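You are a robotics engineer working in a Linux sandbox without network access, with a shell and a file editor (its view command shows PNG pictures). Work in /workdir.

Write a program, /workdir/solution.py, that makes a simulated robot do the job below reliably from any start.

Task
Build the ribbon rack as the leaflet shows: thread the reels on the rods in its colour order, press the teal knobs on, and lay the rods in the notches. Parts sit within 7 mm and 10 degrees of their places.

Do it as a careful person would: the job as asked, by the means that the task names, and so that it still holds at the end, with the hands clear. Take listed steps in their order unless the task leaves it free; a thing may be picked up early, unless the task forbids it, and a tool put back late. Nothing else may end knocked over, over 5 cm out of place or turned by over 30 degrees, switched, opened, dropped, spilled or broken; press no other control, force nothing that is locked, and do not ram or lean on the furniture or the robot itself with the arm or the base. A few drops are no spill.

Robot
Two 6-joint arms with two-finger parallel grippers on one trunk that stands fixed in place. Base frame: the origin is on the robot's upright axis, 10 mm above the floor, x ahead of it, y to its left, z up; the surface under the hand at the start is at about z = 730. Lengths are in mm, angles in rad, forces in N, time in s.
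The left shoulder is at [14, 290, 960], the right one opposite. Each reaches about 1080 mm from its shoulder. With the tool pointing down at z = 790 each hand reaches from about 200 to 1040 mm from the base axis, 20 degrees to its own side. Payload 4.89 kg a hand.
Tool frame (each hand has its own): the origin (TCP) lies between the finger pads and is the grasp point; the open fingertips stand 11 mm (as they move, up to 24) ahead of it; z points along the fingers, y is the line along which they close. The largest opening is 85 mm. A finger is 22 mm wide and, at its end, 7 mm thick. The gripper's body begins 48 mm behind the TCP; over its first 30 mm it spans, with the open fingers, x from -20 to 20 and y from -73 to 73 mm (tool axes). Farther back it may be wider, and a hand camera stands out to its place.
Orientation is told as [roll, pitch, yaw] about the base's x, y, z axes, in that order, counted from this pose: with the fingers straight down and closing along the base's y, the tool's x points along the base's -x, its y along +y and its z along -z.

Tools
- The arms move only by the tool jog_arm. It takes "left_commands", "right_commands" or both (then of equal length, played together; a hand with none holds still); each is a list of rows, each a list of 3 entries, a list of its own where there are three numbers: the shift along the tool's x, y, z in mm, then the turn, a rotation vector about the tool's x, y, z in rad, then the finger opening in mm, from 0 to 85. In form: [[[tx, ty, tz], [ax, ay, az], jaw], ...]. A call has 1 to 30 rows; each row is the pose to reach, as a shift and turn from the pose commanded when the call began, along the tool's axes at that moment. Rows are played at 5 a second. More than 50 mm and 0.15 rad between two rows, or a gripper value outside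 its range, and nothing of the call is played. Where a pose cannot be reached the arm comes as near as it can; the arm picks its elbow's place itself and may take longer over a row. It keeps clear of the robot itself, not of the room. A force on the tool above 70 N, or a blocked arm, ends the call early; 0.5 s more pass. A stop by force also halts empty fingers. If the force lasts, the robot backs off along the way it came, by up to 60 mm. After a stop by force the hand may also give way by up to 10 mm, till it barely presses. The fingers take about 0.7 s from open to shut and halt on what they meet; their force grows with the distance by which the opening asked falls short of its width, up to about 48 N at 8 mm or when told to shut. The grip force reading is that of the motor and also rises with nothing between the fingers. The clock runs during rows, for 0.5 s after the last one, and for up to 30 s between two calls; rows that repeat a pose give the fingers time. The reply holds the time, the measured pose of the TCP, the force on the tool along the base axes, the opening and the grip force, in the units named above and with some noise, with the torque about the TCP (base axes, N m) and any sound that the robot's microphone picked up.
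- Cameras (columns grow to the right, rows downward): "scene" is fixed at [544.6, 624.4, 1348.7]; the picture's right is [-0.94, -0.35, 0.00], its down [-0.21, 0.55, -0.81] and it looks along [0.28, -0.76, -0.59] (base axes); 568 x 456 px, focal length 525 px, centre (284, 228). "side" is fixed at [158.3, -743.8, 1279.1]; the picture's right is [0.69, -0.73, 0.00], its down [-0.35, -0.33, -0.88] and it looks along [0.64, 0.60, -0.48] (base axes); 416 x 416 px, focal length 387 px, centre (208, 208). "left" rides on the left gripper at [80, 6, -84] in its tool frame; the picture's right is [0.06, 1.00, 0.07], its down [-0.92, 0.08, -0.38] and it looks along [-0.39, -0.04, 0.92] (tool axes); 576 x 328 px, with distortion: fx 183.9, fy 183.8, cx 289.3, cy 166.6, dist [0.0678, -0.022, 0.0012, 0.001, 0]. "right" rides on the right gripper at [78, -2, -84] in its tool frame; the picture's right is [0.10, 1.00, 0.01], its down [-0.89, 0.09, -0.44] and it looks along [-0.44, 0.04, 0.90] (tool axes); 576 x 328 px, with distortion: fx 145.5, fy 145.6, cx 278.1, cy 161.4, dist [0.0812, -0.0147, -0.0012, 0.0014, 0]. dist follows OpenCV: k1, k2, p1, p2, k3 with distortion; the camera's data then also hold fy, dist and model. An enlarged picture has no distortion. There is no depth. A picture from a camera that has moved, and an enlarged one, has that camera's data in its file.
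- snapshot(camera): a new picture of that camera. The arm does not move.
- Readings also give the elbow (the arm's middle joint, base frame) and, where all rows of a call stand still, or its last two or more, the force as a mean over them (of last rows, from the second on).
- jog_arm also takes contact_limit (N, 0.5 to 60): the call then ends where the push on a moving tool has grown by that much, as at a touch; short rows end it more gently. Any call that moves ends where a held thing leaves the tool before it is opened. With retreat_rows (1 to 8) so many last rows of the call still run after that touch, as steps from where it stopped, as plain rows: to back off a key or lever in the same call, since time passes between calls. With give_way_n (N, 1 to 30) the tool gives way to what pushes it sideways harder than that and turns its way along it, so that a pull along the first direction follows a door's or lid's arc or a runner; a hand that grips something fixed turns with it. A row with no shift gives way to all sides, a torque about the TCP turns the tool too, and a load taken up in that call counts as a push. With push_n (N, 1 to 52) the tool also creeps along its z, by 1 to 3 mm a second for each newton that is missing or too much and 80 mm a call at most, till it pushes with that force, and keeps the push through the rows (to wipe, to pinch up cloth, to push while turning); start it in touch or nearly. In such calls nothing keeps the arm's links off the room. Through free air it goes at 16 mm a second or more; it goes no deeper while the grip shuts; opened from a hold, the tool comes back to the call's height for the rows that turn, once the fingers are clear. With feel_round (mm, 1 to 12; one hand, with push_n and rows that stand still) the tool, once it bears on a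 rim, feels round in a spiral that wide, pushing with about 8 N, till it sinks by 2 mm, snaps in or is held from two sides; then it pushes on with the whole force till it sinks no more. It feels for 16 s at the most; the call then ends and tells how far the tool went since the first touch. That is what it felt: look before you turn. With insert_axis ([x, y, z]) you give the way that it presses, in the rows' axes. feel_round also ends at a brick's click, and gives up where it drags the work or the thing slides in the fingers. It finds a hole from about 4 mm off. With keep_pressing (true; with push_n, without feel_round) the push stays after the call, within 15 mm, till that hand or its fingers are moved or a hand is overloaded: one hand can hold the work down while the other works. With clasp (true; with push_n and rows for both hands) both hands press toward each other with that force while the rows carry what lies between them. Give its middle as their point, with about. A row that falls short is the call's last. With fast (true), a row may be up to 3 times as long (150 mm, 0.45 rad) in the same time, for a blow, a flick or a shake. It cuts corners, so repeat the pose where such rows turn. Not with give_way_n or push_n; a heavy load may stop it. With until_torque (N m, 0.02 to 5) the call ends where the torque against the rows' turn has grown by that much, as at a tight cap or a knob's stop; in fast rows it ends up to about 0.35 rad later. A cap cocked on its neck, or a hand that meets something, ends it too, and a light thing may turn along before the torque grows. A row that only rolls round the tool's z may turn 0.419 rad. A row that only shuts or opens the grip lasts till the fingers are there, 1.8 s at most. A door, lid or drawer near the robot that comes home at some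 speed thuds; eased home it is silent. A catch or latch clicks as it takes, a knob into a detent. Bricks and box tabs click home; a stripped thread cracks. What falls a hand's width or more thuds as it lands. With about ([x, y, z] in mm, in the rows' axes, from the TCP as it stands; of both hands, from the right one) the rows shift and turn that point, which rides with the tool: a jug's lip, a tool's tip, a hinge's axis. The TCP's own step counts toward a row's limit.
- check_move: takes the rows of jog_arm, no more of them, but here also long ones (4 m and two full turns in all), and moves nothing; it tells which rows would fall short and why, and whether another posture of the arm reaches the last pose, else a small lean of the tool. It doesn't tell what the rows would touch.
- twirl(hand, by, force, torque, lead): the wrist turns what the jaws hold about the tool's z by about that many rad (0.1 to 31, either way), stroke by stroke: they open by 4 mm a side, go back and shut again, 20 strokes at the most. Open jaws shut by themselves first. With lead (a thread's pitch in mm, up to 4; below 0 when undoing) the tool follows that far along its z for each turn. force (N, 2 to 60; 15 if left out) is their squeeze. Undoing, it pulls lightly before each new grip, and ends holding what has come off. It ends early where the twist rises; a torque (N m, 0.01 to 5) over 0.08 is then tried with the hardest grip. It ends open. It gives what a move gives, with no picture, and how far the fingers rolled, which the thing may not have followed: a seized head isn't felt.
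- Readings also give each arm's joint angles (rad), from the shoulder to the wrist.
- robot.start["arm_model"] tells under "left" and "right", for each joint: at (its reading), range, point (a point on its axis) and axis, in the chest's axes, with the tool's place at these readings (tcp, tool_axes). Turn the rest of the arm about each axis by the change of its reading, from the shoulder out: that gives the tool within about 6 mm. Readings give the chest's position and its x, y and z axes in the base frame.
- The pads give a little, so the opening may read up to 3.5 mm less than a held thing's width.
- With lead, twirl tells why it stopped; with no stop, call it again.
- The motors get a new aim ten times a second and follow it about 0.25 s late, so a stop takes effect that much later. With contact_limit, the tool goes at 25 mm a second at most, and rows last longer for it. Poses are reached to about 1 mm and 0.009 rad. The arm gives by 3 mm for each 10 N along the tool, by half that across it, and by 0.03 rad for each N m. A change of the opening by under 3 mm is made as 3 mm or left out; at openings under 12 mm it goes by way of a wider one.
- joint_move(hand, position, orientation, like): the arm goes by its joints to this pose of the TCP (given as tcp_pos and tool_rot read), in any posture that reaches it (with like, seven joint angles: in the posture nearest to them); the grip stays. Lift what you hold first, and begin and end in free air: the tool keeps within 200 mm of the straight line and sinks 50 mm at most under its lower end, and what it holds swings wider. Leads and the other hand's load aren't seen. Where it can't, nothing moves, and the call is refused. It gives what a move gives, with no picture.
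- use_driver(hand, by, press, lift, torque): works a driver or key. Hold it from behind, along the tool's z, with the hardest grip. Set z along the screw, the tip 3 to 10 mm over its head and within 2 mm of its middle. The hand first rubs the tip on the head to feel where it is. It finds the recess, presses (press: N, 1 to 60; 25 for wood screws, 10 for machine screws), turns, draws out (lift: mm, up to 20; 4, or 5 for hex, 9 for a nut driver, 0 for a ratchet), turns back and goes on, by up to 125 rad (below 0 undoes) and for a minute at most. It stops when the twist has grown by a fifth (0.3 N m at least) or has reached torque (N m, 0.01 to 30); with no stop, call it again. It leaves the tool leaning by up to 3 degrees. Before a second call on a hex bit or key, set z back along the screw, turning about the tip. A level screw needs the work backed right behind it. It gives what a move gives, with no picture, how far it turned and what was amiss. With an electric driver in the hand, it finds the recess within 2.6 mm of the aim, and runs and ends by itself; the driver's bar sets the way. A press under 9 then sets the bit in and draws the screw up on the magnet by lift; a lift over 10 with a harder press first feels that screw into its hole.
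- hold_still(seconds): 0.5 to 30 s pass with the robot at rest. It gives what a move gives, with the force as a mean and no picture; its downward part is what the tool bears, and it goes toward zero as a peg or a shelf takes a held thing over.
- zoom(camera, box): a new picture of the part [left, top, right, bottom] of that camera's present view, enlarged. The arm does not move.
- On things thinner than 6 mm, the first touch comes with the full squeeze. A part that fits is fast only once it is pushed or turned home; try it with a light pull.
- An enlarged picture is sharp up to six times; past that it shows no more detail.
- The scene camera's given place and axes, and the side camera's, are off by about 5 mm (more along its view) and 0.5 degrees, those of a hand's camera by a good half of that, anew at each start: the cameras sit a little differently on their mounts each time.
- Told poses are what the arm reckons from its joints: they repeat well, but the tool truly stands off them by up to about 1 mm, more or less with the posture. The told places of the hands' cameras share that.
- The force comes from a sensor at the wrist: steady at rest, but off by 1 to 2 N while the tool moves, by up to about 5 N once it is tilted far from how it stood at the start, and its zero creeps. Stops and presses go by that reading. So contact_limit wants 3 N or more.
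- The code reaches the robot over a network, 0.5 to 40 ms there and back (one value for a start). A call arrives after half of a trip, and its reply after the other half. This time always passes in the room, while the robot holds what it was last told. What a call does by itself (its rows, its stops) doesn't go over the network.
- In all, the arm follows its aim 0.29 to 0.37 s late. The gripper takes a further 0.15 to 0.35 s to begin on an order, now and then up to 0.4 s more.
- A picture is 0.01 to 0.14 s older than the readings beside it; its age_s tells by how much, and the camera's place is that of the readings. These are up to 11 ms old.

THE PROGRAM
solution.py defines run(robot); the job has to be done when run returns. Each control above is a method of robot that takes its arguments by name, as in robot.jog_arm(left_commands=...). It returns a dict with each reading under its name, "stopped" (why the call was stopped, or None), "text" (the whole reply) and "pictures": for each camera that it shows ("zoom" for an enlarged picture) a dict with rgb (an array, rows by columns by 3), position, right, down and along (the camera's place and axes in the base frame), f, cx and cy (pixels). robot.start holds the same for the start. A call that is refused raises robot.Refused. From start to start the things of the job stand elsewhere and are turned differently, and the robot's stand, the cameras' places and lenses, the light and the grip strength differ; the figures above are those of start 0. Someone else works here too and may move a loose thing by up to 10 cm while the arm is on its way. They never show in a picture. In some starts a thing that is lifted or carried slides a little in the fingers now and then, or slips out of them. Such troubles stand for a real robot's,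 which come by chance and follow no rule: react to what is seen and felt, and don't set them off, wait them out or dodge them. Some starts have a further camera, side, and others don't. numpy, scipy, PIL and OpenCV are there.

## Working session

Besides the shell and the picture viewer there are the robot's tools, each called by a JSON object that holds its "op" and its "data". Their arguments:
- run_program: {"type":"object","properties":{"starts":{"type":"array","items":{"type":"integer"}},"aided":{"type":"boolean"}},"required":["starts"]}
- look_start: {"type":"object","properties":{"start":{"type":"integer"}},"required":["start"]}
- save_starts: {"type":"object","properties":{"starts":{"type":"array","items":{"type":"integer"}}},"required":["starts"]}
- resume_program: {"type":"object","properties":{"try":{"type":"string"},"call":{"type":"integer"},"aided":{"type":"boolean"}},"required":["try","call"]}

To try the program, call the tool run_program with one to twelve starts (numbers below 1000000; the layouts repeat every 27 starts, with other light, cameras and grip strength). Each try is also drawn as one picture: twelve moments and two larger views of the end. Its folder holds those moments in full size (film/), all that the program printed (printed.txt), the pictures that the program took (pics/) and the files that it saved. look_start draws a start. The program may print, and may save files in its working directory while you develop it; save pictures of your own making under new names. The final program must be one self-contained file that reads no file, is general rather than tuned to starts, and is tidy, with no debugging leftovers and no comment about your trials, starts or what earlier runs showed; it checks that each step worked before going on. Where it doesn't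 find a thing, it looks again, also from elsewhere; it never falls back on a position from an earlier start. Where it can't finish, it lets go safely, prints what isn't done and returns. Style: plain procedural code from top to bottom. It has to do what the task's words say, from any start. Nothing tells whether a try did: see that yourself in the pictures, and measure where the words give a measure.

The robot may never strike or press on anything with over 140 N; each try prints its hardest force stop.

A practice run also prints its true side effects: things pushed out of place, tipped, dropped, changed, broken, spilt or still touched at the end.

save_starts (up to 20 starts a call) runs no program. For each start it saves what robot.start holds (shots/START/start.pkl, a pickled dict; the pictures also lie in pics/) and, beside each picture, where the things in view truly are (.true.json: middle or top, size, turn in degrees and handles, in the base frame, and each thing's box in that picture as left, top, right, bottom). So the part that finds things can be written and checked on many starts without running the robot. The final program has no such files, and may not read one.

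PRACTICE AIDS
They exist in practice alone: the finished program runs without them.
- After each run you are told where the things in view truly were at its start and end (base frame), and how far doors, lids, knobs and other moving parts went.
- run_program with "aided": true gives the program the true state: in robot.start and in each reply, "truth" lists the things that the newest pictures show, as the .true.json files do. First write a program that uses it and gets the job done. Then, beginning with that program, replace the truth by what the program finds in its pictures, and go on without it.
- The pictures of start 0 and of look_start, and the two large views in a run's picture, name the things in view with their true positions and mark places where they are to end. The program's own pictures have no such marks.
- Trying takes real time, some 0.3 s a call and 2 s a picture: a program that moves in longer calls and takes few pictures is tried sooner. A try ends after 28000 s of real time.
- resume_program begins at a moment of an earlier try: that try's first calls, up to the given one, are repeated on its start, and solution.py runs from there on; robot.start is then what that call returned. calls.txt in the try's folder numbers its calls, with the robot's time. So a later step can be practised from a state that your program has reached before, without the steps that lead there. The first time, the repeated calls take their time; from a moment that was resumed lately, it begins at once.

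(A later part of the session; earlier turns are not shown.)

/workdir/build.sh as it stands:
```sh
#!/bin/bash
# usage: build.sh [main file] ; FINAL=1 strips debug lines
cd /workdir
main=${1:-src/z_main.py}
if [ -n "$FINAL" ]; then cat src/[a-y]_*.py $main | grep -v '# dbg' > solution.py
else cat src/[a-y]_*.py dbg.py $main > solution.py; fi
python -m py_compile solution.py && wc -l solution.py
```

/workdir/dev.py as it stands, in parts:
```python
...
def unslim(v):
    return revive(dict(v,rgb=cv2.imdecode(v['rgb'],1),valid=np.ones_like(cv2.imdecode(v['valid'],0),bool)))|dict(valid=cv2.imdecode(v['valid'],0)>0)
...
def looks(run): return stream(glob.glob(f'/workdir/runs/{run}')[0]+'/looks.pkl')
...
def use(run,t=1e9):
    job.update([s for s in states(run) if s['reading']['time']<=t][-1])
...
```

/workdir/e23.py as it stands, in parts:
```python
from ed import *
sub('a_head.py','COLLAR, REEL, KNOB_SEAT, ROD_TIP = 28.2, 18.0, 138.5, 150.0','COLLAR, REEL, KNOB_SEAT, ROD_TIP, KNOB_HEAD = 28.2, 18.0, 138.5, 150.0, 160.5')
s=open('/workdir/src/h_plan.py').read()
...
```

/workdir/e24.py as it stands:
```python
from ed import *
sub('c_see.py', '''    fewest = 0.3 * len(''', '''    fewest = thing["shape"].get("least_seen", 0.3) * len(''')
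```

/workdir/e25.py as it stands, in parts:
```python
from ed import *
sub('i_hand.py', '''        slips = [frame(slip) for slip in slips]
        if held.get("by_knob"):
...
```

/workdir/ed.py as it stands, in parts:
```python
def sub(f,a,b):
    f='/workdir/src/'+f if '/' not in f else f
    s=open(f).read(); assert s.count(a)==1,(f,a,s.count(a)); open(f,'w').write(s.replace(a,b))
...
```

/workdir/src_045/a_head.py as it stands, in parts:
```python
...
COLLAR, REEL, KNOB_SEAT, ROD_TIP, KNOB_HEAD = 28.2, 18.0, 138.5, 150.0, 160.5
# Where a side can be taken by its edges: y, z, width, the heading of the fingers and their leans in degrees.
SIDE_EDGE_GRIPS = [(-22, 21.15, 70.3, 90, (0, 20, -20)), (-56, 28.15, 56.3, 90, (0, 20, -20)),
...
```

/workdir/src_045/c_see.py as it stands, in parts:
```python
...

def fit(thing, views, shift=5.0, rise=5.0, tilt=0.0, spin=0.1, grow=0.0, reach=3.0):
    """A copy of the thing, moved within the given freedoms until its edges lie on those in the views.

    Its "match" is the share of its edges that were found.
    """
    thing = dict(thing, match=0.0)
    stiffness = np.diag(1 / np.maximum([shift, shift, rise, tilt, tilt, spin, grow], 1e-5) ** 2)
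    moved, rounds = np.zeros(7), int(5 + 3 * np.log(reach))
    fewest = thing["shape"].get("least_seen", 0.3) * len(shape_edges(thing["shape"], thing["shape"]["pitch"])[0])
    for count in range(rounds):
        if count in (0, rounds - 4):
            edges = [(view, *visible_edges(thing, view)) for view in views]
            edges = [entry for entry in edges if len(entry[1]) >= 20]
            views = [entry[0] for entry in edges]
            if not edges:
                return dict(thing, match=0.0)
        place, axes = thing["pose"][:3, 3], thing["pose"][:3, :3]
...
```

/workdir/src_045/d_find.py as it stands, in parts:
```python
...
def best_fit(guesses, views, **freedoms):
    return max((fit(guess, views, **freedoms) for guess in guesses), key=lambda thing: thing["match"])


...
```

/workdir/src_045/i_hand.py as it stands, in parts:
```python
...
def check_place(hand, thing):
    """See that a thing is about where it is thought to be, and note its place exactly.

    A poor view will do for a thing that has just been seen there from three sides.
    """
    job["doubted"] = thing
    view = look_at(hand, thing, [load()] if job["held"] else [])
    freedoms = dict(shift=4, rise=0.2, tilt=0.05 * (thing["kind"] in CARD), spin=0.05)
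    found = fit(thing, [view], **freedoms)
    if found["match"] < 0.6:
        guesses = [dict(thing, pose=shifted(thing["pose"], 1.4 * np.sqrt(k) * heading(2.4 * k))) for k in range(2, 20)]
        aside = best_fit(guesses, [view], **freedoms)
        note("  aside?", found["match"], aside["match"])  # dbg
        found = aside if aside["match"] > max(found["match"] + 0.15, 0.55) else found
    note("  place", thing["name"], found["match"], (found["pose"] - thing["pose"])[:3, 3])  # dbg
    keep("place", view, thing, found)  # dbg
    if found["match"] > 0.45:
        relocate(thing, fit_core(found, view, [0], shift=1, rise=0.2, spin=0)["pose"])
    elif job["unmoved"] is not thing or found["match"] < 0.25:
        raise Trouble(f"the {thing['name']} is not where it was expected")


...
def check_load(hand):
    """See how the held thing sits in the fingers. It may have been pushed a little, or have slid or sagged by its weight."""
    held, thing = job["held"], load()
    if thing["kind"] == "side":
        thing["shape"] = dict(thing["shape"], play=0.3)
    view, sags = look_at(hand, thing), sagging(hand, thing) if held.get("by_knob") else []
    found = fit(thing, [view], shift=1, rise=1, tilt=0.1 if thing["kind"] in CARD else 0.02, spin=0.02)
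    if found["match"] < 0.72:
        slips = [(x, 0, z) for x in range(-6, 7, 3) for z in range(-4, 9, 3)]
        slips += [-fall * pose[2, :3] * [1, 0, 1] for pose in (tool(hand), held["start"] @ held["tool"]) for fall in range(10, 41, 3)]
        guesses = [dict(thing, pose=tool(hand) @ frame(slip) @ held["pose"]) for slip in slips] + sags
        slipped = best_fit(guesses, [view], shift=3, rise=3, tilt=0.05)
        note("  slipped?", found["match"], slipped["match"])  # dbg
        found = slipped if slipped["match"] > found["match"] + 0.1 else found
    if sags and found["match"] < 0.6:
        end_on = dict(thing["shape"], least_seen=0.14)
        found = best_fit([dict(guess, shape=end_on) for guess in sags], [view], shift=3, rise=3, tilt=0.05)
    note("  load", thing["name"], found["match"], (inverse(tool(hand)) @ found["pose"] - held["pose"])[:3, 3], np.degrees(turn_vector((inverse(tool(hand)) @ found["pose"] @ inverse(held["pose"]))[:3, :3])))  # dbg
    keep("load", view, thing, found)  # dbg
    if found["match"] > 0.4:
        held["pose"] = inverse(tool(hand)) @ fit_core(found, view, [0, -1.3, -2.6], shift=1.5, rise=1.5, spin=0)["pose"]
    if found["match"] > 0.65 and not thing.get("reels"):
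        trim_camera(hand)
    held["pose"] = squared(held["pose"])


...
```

{"op": "run_program", "data": {"starts": [118,91,64,37], "aided": true}}

```text
start 118: the program ran to its end; ended at 966 s after 659 calls; force stops 0; side effects: none; picture: runs/047_start118/film.png
truly, at the start (base frame, mm): ribbon rack base middle [771.0, 52.0, 748.0], turned 12.0 degrees; rack side middle [876.0, 353.0, 800.0], turned 96.0 degrees; reel rod middle [762.0, 276.0, 822.0], turned -17.0 degrees; pink twine reel middle [936.0, 380.0, 753.0], turned -148.0 degrees; yellow twine reel middle [920.0, -296.0, 756.0], turned -67.0 degrees; green twine reel middle [842.0, -291.0, 756.0], turned -34.0 degrees; blue twine reel middle [661.0, 229.0, 756.0], turned 53.0 degrees; purple twine reel middle [781.0, 398.0, 756.0], turned -108.0 degrees; red twine reel middle [736.0, -154.0, 756.0], turned -141.0 degrees; rack side middle [902.0, -190.0, 800.0], turned 97.0 degrees; reel rod middle [773.0, -196.0, 822.0], turned 106.0 degrees; blue ribbon reel middle [624.0, -199.0, 756.0], turned -161.0 degrees; red ribbon reel middle [600.0, 406.0, 756.0], turned -67.0 degrees; yellow ribbon reel middle [943.0, -181.0, 756.0], turned -149.0 degrees; purple ribbon reel middle [677.0, 452.0, 756.0], turned -109.0 degrees; pink ribbon reel middle [635.0, -128.0, 756.0], turned 99.0 degrees
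truly, at the end (base frame, mm): ribbon rack base middle [772.0, 53.0, 748.0], turned 12.0 degrees; rack side middle [836.0, 67.0, 795.0], turned 102.0 degrees; reel rod middle [756.0, 85.0, 832.0], turned 103.0 degrees; pink twine reel middle [734.0, 7.0, 796.0], turned 103.0 degrees; yellow twine reel middle [752.0, 11.0, 796.0], turned -77.0 degrees; green twine reel middle [769.0, 15.0, 796.0], turned -77.0 degrees; blue twine reel middle [787.0, 19.0, 796.0], turned -77.0 degrees; purple twine reel middle [804.0, 23.0, 796.0], turned -77.0 degrees; red twine reel middle [822.0, 27.0, 796.0], turned -77.0 degrees; rack side middle [709.0, 38.0, 795.0], turned 102.0 degrees; reel rod middle [771.0, 15.0, 797.0], turned 103.0 degrees; blue ribbon reel middle [719.0, 77.0, 831.0], turned 103.0 degrees; red ribbon reel middle [737.0, 81.0, 831.0], turned 103.0 degrees; yellow ribbon reel middle [758.0, 86.0, 831.0], turned 102.0 degrees; purple ribbon reel middle [776.0, 89.0, 831.0], turned -77.0 degrees; pink ribbon reel middle [793.0, 93.0, 831.0], turned -77.0 degrees
Trouble: the yellow twine reel slipped out of the fingers
Trouble: the green twine reel slipped out of the fingers
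Trouble: the red twine reel is not where it was expected
Trouble: the twine rod is not where it was expected
Trouble: the twine rod is not where it was expected
The ribbon rack is built.

start 91: the program ran to its end; ended at 815 s after 575 calls; force stops 0; side effects: none; picture: runs/047_start91/film.png
truly, at the start (base frame, mm): ribbon rack base middle [771.0, 52.0, 748.0], turned 12.0 degrees; rack side middle [876.0, 353.0, 800.0], turned 96.0 degrees; reel rod middle [762.0, 276.0, 822.0], turned -17.0 degrees; pink twine reel middle [936.0, 380.0, 753.0], turned -148.0 degrees; yellow twine reel middle [920.0, -296.0, 756.0], turned -67.0 degrees; green twine reel middle [842.0, -291.0, 756.0], turned -34.0 degrees; blue twine reel middle [661.0, 229.0, 756.0], turned 53.0 degrees; purple twine reel middle [781.0, 398.0, 756.0], turned -108.0 degrees; red twine reel middle [736.0, -154.0, 756.0], turned -141.0 degrees; rack side middle [902.0, -190.0, 800.0], turned 97.0 degrees; reel rod middle [773.0, -196.0, 822.0], turned 106.0 degrees; blue ribbon reel middle [624.0, -199.0, 756.0], turned -161.0 degrees; red ribbon reel middle [600.0, 406.0, 756.0], turned -67.0 degrees; yellow ribbon reel middle [943.0, -181.0, 756.0], turned -149.0 degrees; purple ribbon reel middle [677.0, 452.0, 756.0], turned -109.0 degrees; pink ribbon reel middle [635.0, -128.0, 756.0], turned 99.0 degrees
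truly, at the end (base frame, mm): ribbon rack base middle [772.0, 52.0, 748.0], turned 12.0 degrees; rack side middle [835.0, 66.0, 795.0], turned 102.0 degrees; reel rod middle [755.0, 84.0, 832.0], turned 102.0 degrees; pink twine reel middle [735.0, 7.0, 796.0], turned 102.0 degrees; yellow twine reel middle [753.0, 11.0, 796.0], turned 102.0 degrees; green twine reel middle [771.0, 15.0, 796.0], turned 102.0 degrees; blue twine reel middle [788.0, 19.0, 796.0], turned 102.0 degrees; purple twine reel middle [806.0, 22.0, 796.0], turned -78.0 degrees; red twine reel middle [823.0, 26.0, 796.0], turned -78.0 degrees; rack side middle [708.0, 38.0, 795.0], turned 102.0 degrees; reel rod middle [772.0, 15.0, 797.0], turned -78.0 degrees; blue ribbon reel middle [718.0, 76.0, 831.0], turned 102.0 degrees; red ribbon reel middle [736.0, 80.0, 831.0], turned 102.0 degrees; yellow ribbon reel middle [757.0, 85.0, 831.0], turned -78.0 degrees; purple ribbon reel middle [775.0, 88.0, 831.0], turned -78.0 degrees; pink ribbon reel middle [792.0, 93.0, 831.0], turned -78.0 degrees
Trouble: the pink twine reel is not where it was expected
The ribbon rack is built.

start 64: the program ran to its end; ended at 725 s after 457 calls; force stops 0; side effects: none; picture: runs/047_start64/film.png
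truly, at the start (base frame, mm): ribbon rack base middle [771.0, 52.0, 748.0], turned 12.0 degrees; rack side middle [876.0, 353.0, 800.0], turned 96.0 degrees; reel rod middle [762.0, 276.0, 822.0], turned -17.0 degrees; pink twine reel middle [936.0, 380.0, 753.0], turned -148.0 degrees; yellow twine reel middle [920.0, -296.0, 756.0], turned -67.0 degrees; green twine reel middle [842.0, -291.0, 756.0], turned -34.0 degrees; blue twine reel middle [661.0, 229.0, 756.0], turned 53.0 degrees; purple twine reel middle [781.0, 398.0, 756.0], turned -108.0 degrees; red twine reel middle [736.0, -154.0, 756.0], turned -141.0 degrees; rack side middle [902.0, -190.0, 800.0], turned 97.0 degrees; reel rod middle [773.0, -196.0, 822.0], turned 106.0 degrees; blue ribbon reel middle [624.0, -199.0, 756.0], turned -161.0 degrees; red ribbon reel middle [600.0, 406.0, 756.0], turned -67.0 degrees; yellow ribbon reel middle [943.0, -181.0, 756.0], turned -149.0 degrees; purple ribbon reel middle [677.0, 452.0, 756.0], turned -109.0 degrees; pink ribbon reel middle [635.0, -128.0, 756.0], turned 99.0 degrees
truly, at the end (base frame, mm): ribbon rack base middle [772.0, 52.0, 748.0], turned 12.0 degrees; rack side middle [836.0, 66.0, 795.0], turned 102.0 degrees; reel rod middle [756.0, 84.0, 832.0], turned 102.0 degrees; pink twine reel middle [737.0, 8.0, 796.0], turned -78.0 degrees; yellow twine reel middle [754.0, 12.0, 796.0], turned 102.0 degrees; green twine reel middle [772.0, 16.0, 796.0], turned 102.0 degrees; blue twine reel middle [789.0, 20.0, 796.0], turned 102.0 degrees; purple twine reel middle [807.0, 23.0, 796.0], turned -78.0 degrees; red twine reel middle [824.0, 27.0, 796.0], turned -78.0 degrees; rack side middle [708.0, 38.0, 795.0], turned 102.0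 degrees; reel rod middle [772.0, 16.0, 797.0], turned -78.0 degrees; blue ribbon reel middle [719.0, 76.0, 831.0], turned 102.0 degrees; red ribbon reel middle [736.0, 80.0, 831.0], turned 102.0 degrees; yellow ribbon reel middle [756.0, 84.0, 831.0], turned 102.0 degrees; purple ribbon reel middle [775.0, 88.0, 831.0], turned -78.0 degrees; pink ribbon reel middle [793.0, 93.0, 831.0], turned -78.0 degrees
The ribbon rack is built.

start 37: the program ran to its end; ended at 797 s after 541 calls; force stops 0; side effects: none; picture: runs/047_start37/film.png
truly, at the start (base frame, mm): ribbon rack base middle [771.0, 53.0, 748.0], turned 12.0 degrees; rack side middle [876.0, 354.0, 800.0], turned 96.0 degrees; reel rod middle [762.0, 276.0, 822.0], turned -17.0 degrees; pink twine reel middle [936.0, 380.0, 753.0], turned -149.0 degrees; yellow twine reel middle [920.0, -296.0, 756.0], turned -67.0 degrees; green twine reel middle [842.0, -291.0, 756.0], turned -34.0 degrees; blue twine reel middle [661.0, 229.0, 756.0], turned 53.0 degrees; purple twine reel middle [781.0, 398.0, 756.0], turned -108.0 degrees; red twine reel middle [736.0, -154.0, 756.0], turned -141.0 degrees; rack side middle [902.0, -190.0, 800.0], turned 97.0 degrees; reel rod middle [773.0, -196.0, 822.0], turned 106.0 degrees; blue ribbon reel middle [624.0, -198.0, 756.0], turned -161.0 degrees; red ribbon reel middle [600.0, 406.0, 756.0], turned -67.0 degrees; yellow ribbon reel middle [943.0, -181.0, 756.0], turned -149.0 degrees; purple ribbon reel middle [677.0, 453.0, 756.0], turned -109.0 degrees; pink ribbon reel middle [635.0, -128.0, 756.0], turned 99.0 degrees
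truly, at the end (base frame, mm): ribbon rack base middle [771.0, 52.0, 748.0], turned 12.0 degrees; rack side middle [834.0, 66.0, 795.0], turned 102.0 degrees; reel rod middle [756.0, 85.0, 832.0], turned 103.0 degrees; pink twine reel middle [734.0, 8.0, 796.0], turned -77.0 degrees; yellow twine reel middle [752.0, 12.0, 796.0], turned 103.0 degrees; green twine reel middle [770.0, 16.0, 796.0], turned 103.0 degrees; blue twine reel middle [787.0, 20.0, 796.0], turned 103.0 degrees; purple twine reel middle [805.0, 24.0, 796.0], turned -77.0 degrees; red twine reel middle [824.0, 28.0, 796.0], turned -77.0 degrees; rack side middle [707.0, 38.0, 795.0], turned 102.0 degrees; reel rod middle [770.0, 16.0, 797.0], turned -77.0 degrees; blue ribbon reel middle [719.0, 77.0, 831.0], turned 102.0 degrees; red ribbon reel middle [736.0, 81.0, 831.0], turned 102.0 degrees; yellow ribbon reel middle [755.0, 85.0, 831.0], turned -78.0 degrees; purple ribbon reel middle [772.0, 89.0, 831.0], turned -78.0 degrees; pink ribbon reel middle [793.0, 93.0, 831.0], turned -77.0 degrees
The ribbon rack is built.
```

```bash
cd /workdir; for r in runs/047*; do echo "== $r"; awk "/STEP lay_rod \('twine/{p=1} p" $r/log.txt | grep -vE "stop|core" | cut -c1-100 | tr -s ' ' | awk '{printf "%s |", $0} END{print ""}' | sed 's/twine rod//g'; done
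```

```text
== runs/047_start118
 848.2 STEP lay_rod ('twine',) 0 call 594 | 848.2 take  left 31.93 [639.51 -39.83 738.88] 0.0 -83.0 | 859.9 aside? 0.29 0.29 | 859.9 place  0.29 [ 0.29 -0.89 0. ] | 859.9 TROUBLE the  is not where it was expected | 859.9 STEP lay_rod ('twine',) 1 call 597 | 884.0 stock [] | 884.0 take  left 32.25 [639.81 -39.06 739.95] 0.47 -83.0 | 896.2 aside? 0.24 0.25 | 896.2 place  0.24 [ 0.61 0.25 -0.01] | 896.2 TROUBLE the  is not where it was expected | 896.2 STEP lay_rod ('twine',) 2 call 619 | 916.8 stock [] | 916.8 take  left 32.87 [639.78 -39.25 740.27] 0.36 -83.0 | 933.0 aside? 0.27 0.27 | 933.0 place  0.27 [ 0.17 -0.07 -0.01] | 934.8 aside? 0.44 0.47 | 934.8 place  0.44 [ 0.18 -0.36 -0.01] | 938.5 width 31.2 32.06 52.7 [-0.1 0.04 -0.02] | 944.8 load  0.75 [-0.47 0.28 0.27] [-0. -0.32 -0.01] | 947.3 load  0.76 [-0.37 0.24 0.17] [ 0.01 -0.1 0.04] | 947.3 place base 0.69 [-0.45 -0.4 -0. ] | 954.6 in [-0.13 0.72 0.98] [0. 0. 0.] [-0.2, 1.1, 1.5] | 957.8 place base 0.68 [ 0.2 -0.03 0.02] | 957.8 place  0.76 [ 1.22 -1.45 -0.01] | 957.8 STEP withdraw () 0 call 657 |
== runs/047_start37
 746.3 STEP lay_rod ('twine',) 0 call 519 | 746.3 take  left 31.48 [640.2 -39.65 738.31] 0.0 -83.0 | 758.4 place  0.7 [1.59 0.25 0.01] | 760.1 place  0.77 [-0. -0.14 0.02] | 763.4 width 31.3 32.02 90.0 [-0.24 0.44 -0.34] | 775.9 load  0.83 [-0.04 0.01 0.42] [-0.01 -0.3 -0.1 ] | 778.4 load  0.85 [-0.05 0.1 0.27] [-0.01 -0.03 -0.04] | 778.4 place base 0.71 [0.2 0.18 0.01] | 785.7 in [-0.75 1.45 0.95] [0. 0. 0.] [0.5, 0.1, 0.6] | 789.0 place base 0.81 [ 0.06 -0.14 0.02] | 789.0 place  0.8 [ 0.91 0.43 -0.01] | 789.0 STEP withdraw () 0 call 539 |
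== runs/047_start64
 675.7 STEP lay_rod ('twine',) 0 call 435 | 675.7 take  left 32.09 [640.88 -39.88 740.32] 0.0 -83.0 | 687.2 place  0.7 [-1.29 0.96 0.01] | 688.8 place  0.83 [ 0.12 -0.18 0.01] | 692.0 width 31.3 32.04 39.3 [ 0.03 -0.08 -0.25] | 704.3 load  0.92 [-0.33 -0.21 0.49] [-0. -0.19 0.06] | 706.7 load  0.93 [-0.37 -0.07 0.5 ] [ 0.01 -0.03 0.12] | 706.7 place base 0.76 [ 0.19 -0.08 -0. ] | 714.0 in [0.11 0.07 0.82] [0. 0. 0.] [1.3, 0.8, 0.9] | 717.1 place base 0.82 [-0.22 -0.23 0.02] | 717.1 place  0.78 [ 1.5 -0.29 -0.01] | 717.1 STEP withdraw () 0 call 455 |
== runs/047_start91
 765.6 STEP lay_rod ('twine',) 0 call 553 | 765.6 take  left 32.03 [639.54 -40.1 739.29] 0.0 -83.0 | 777.1 place  0.68 [ 1.17 -0.76 0.01] | 778.7 place  0.81 [-0.32 0.48 0.02] | 782.1 width 31.3 32.02 85.0 [-0.09 -0.02 0.03] | 794.4 load  0.92 [-0.29 0.17 0.35] [-0. -0.42 -0.02] | 796.7 load  0.92 [-0.49 0.05 0.26] [0. 0.08 0.02] | 796.7 place base 0.72 [-0.34 0.14 -0.01] | 804.0 in [ 0.17 -0.51 0.02] [0. 0. 0.] [0.8, 0.8, 0.2] | 807.0 place base 0.83 [-0.17 -0.21 -0.03] | 807.0 place  0.85 [ 2.09 0.61 -0.05] | 807.0 STEP withdraw () 0 call 573 |
```

```bash
cd /workdir && cat > e27.py <<'E'
from ed import *
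sub('c_see.py','''grow=0.0, reach=3.0):
    """A copy of the thing, moved''','''grow=0.0, reach=3.0, least_seen=0.3):
    """A copy of the thing, moved''')
sub('c_see.py','''    Its "match" is the share of its edges that were found.
''','''    Its "match" is the share of its visible edges that were found, or less if too little of it is in sight.
''')
sub('c_see.py','thing["shape"].get("least_seen", 0.3) * len(','least_seen * len(')
sub('i_hand.py','''        end_on = dict(thing["shape"], least_seen=0.14)
        found = best_fit([dict(guess, shape=end_on) for guess in sags], [view], shift=3, rise=3, tilt=0.05)
''','''        found = best_fit(sags, [view], shift=3, rise=3, tilt=0.05, least_seen=KNOB_SHARE)
''')
sub('i_hand.py','''spin=0.05)
    found = fit(thing, [view], **freedoms)''','''spin=0.05)
    if thing.get("knob"):
        freedoms["least_seen"] = KNOB_SHARE
    found = fit(thing, [view], **freedoms)''')
sub('a_head.py','''# Where a side can be taken by its edges''','''# The share of a loaded rod's edges that is in sight when little more than its knob shows.
KNOB_SHARE = 0.14
# Where a side can be taken by its edges''')
E
python e27.py; cat > t51.py <<'E'
from dev import *
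import os
n=0
for r in sorted(glob.glob('runs/04[1-57]_*')):
    run=os.path.basename(r)
    if not os.path.exists(r+'/looks.pkl'): continue
    use(run)
    for l in looks(run):
        if l['tag']=='place' and l['thing'].get('knob'):
            use(run,l['time']); v=unslim(l['view']); v['others']=l['view'].get('others',())
            a,b=(fit(l['thing'],[v],shift=4,rise=.2,spin=.05,least_seen=s) for s in (.3,.14)); n+=1
            if a['match']<.5: print(run,l['time'],'%.2f > %.2f'%(a['match'],b['match']),(b['pose']-l['thing']['pose'])[:3,3])
print(n)
E
python t51.py
```

```text
041_start15 692.6 0.50 > 0.91 [ 0.47  0.59 -0.  ]
041_start51 833.2 0.23 > 0.39 [-0.79 -1.38 -0.  ]
041_start51 938.4 0.03 > 0.06 [-0.97 -0.34 -0.  ]
041_start51 1055.0 0.22 > 0.29 [ 1.22 -0.62 -0.  ]
041_start97 773.7 0.49 > 0.89 [-0.44 -0.5   0.01]
041_start98 689.6 0.49 > 0.62 [-0.74  0.11  0.  ]
043_start51 817.5 0.13 > 0.17 [-0.21 -1.74 -0.  ]
044_start51 815.8 0.06 > 0.12 [-3.99  0.02 -0.  ]
047_start118 859.9 0.29 > 0.61 [ 0.29 -0.89  0.  ]
047_start118 896.2 0.24 > 0.51 [ 0.61  0.25 -0.01]
047_start118 933.0 0.27 > 0.58 [ 0.17 -0.07 -0.01]
047_start118 934.8 0.44 > 0.89 [ 0.18 -0.36 -0.01]
204
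```

```bash
cd /workdir && FINAL=1 ./build.sh && md5sum solution.py && cp solution.py final_048.py && cp -r src src_048 && diff final_046.py final_048.py; grep -cE "dbg|note\(|keep\(|keep_|heard\(|pickle|open\(|truth" solution.py
```

```text
1763 solution.py
72d7ac162a439d5d8f920525828481d2  solution.py
56a57,58
> # The share of a loaded rod's edges that is in sight when little more than its knob shows.
> KNOB_SHARE = 0.14
400c402
< def fit(thing, views, shift=5.0, rise=5.0, tilt=0.0, spin=0.1, grow=0.0, reach=3.0):
---
> def fit(thing, views, shift=5.0, rise=5.0, tilt=0.0, spin=0.1, grow=0.0, reach=3.0, least_seen=0.3):
403c405
<     Its "match" is the share of its edges that were found.
---
>     Its "match" is the share of its visible edges that were found, or less if too little of it is in sight.
408c410
<     fewest = thing["shape"].get("least_seen", 0.3) * len(shape_edges(thing["shape"], thing["shape"]["pitch"])[0])
---
>     fewest = least_seen * len(shape_edges(thing["shape"], thing["shape"]["pitch"])[0])
1053,1054c1055
<                   for a, cost in ((70, 0), (77, 0), (83, 2), (63, 5), (-70, 2), (-77, 2), (-83, 3), (-60, 3), (-45, 5))
<                   if not thing.get("sags")]
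---
>                   for a, cost in ((70, 0), (77, 0), (83, 2), (63, 5), (-70, 4), (-60, 3), (-45, 5)) if not thing.get("sags")]
1297a1299,1300
>     if thing.get("knob"):
>         freedoms["least_seen"] = KNOB_SHARE
1346,1347c1349
<         end_on = dict(thing["shape"], least_seen=0.14)
<         found = best_fit([dict(guess, shape=end_on) for guess in sags], [view], shift=3, rise=3, tilt=0.05)
---
>         found = best_fit(sags, [view], shift=3, rise=3, tilt=0.05, least_seen=KNOB_SHARE)
1726c1728
<     """Try a step until it has worked, six times at the most. Tells whether it has."""
---
>     """Try a step until it has worked, eight times at the most. Tells whether it has."""
1728c1730
<     for count in range(6):
---
>     for count in range(8):
1731c1733
<                 recover(anew=count == 3)
---
>                 recover(anew=count % 3 == 0)
0
```

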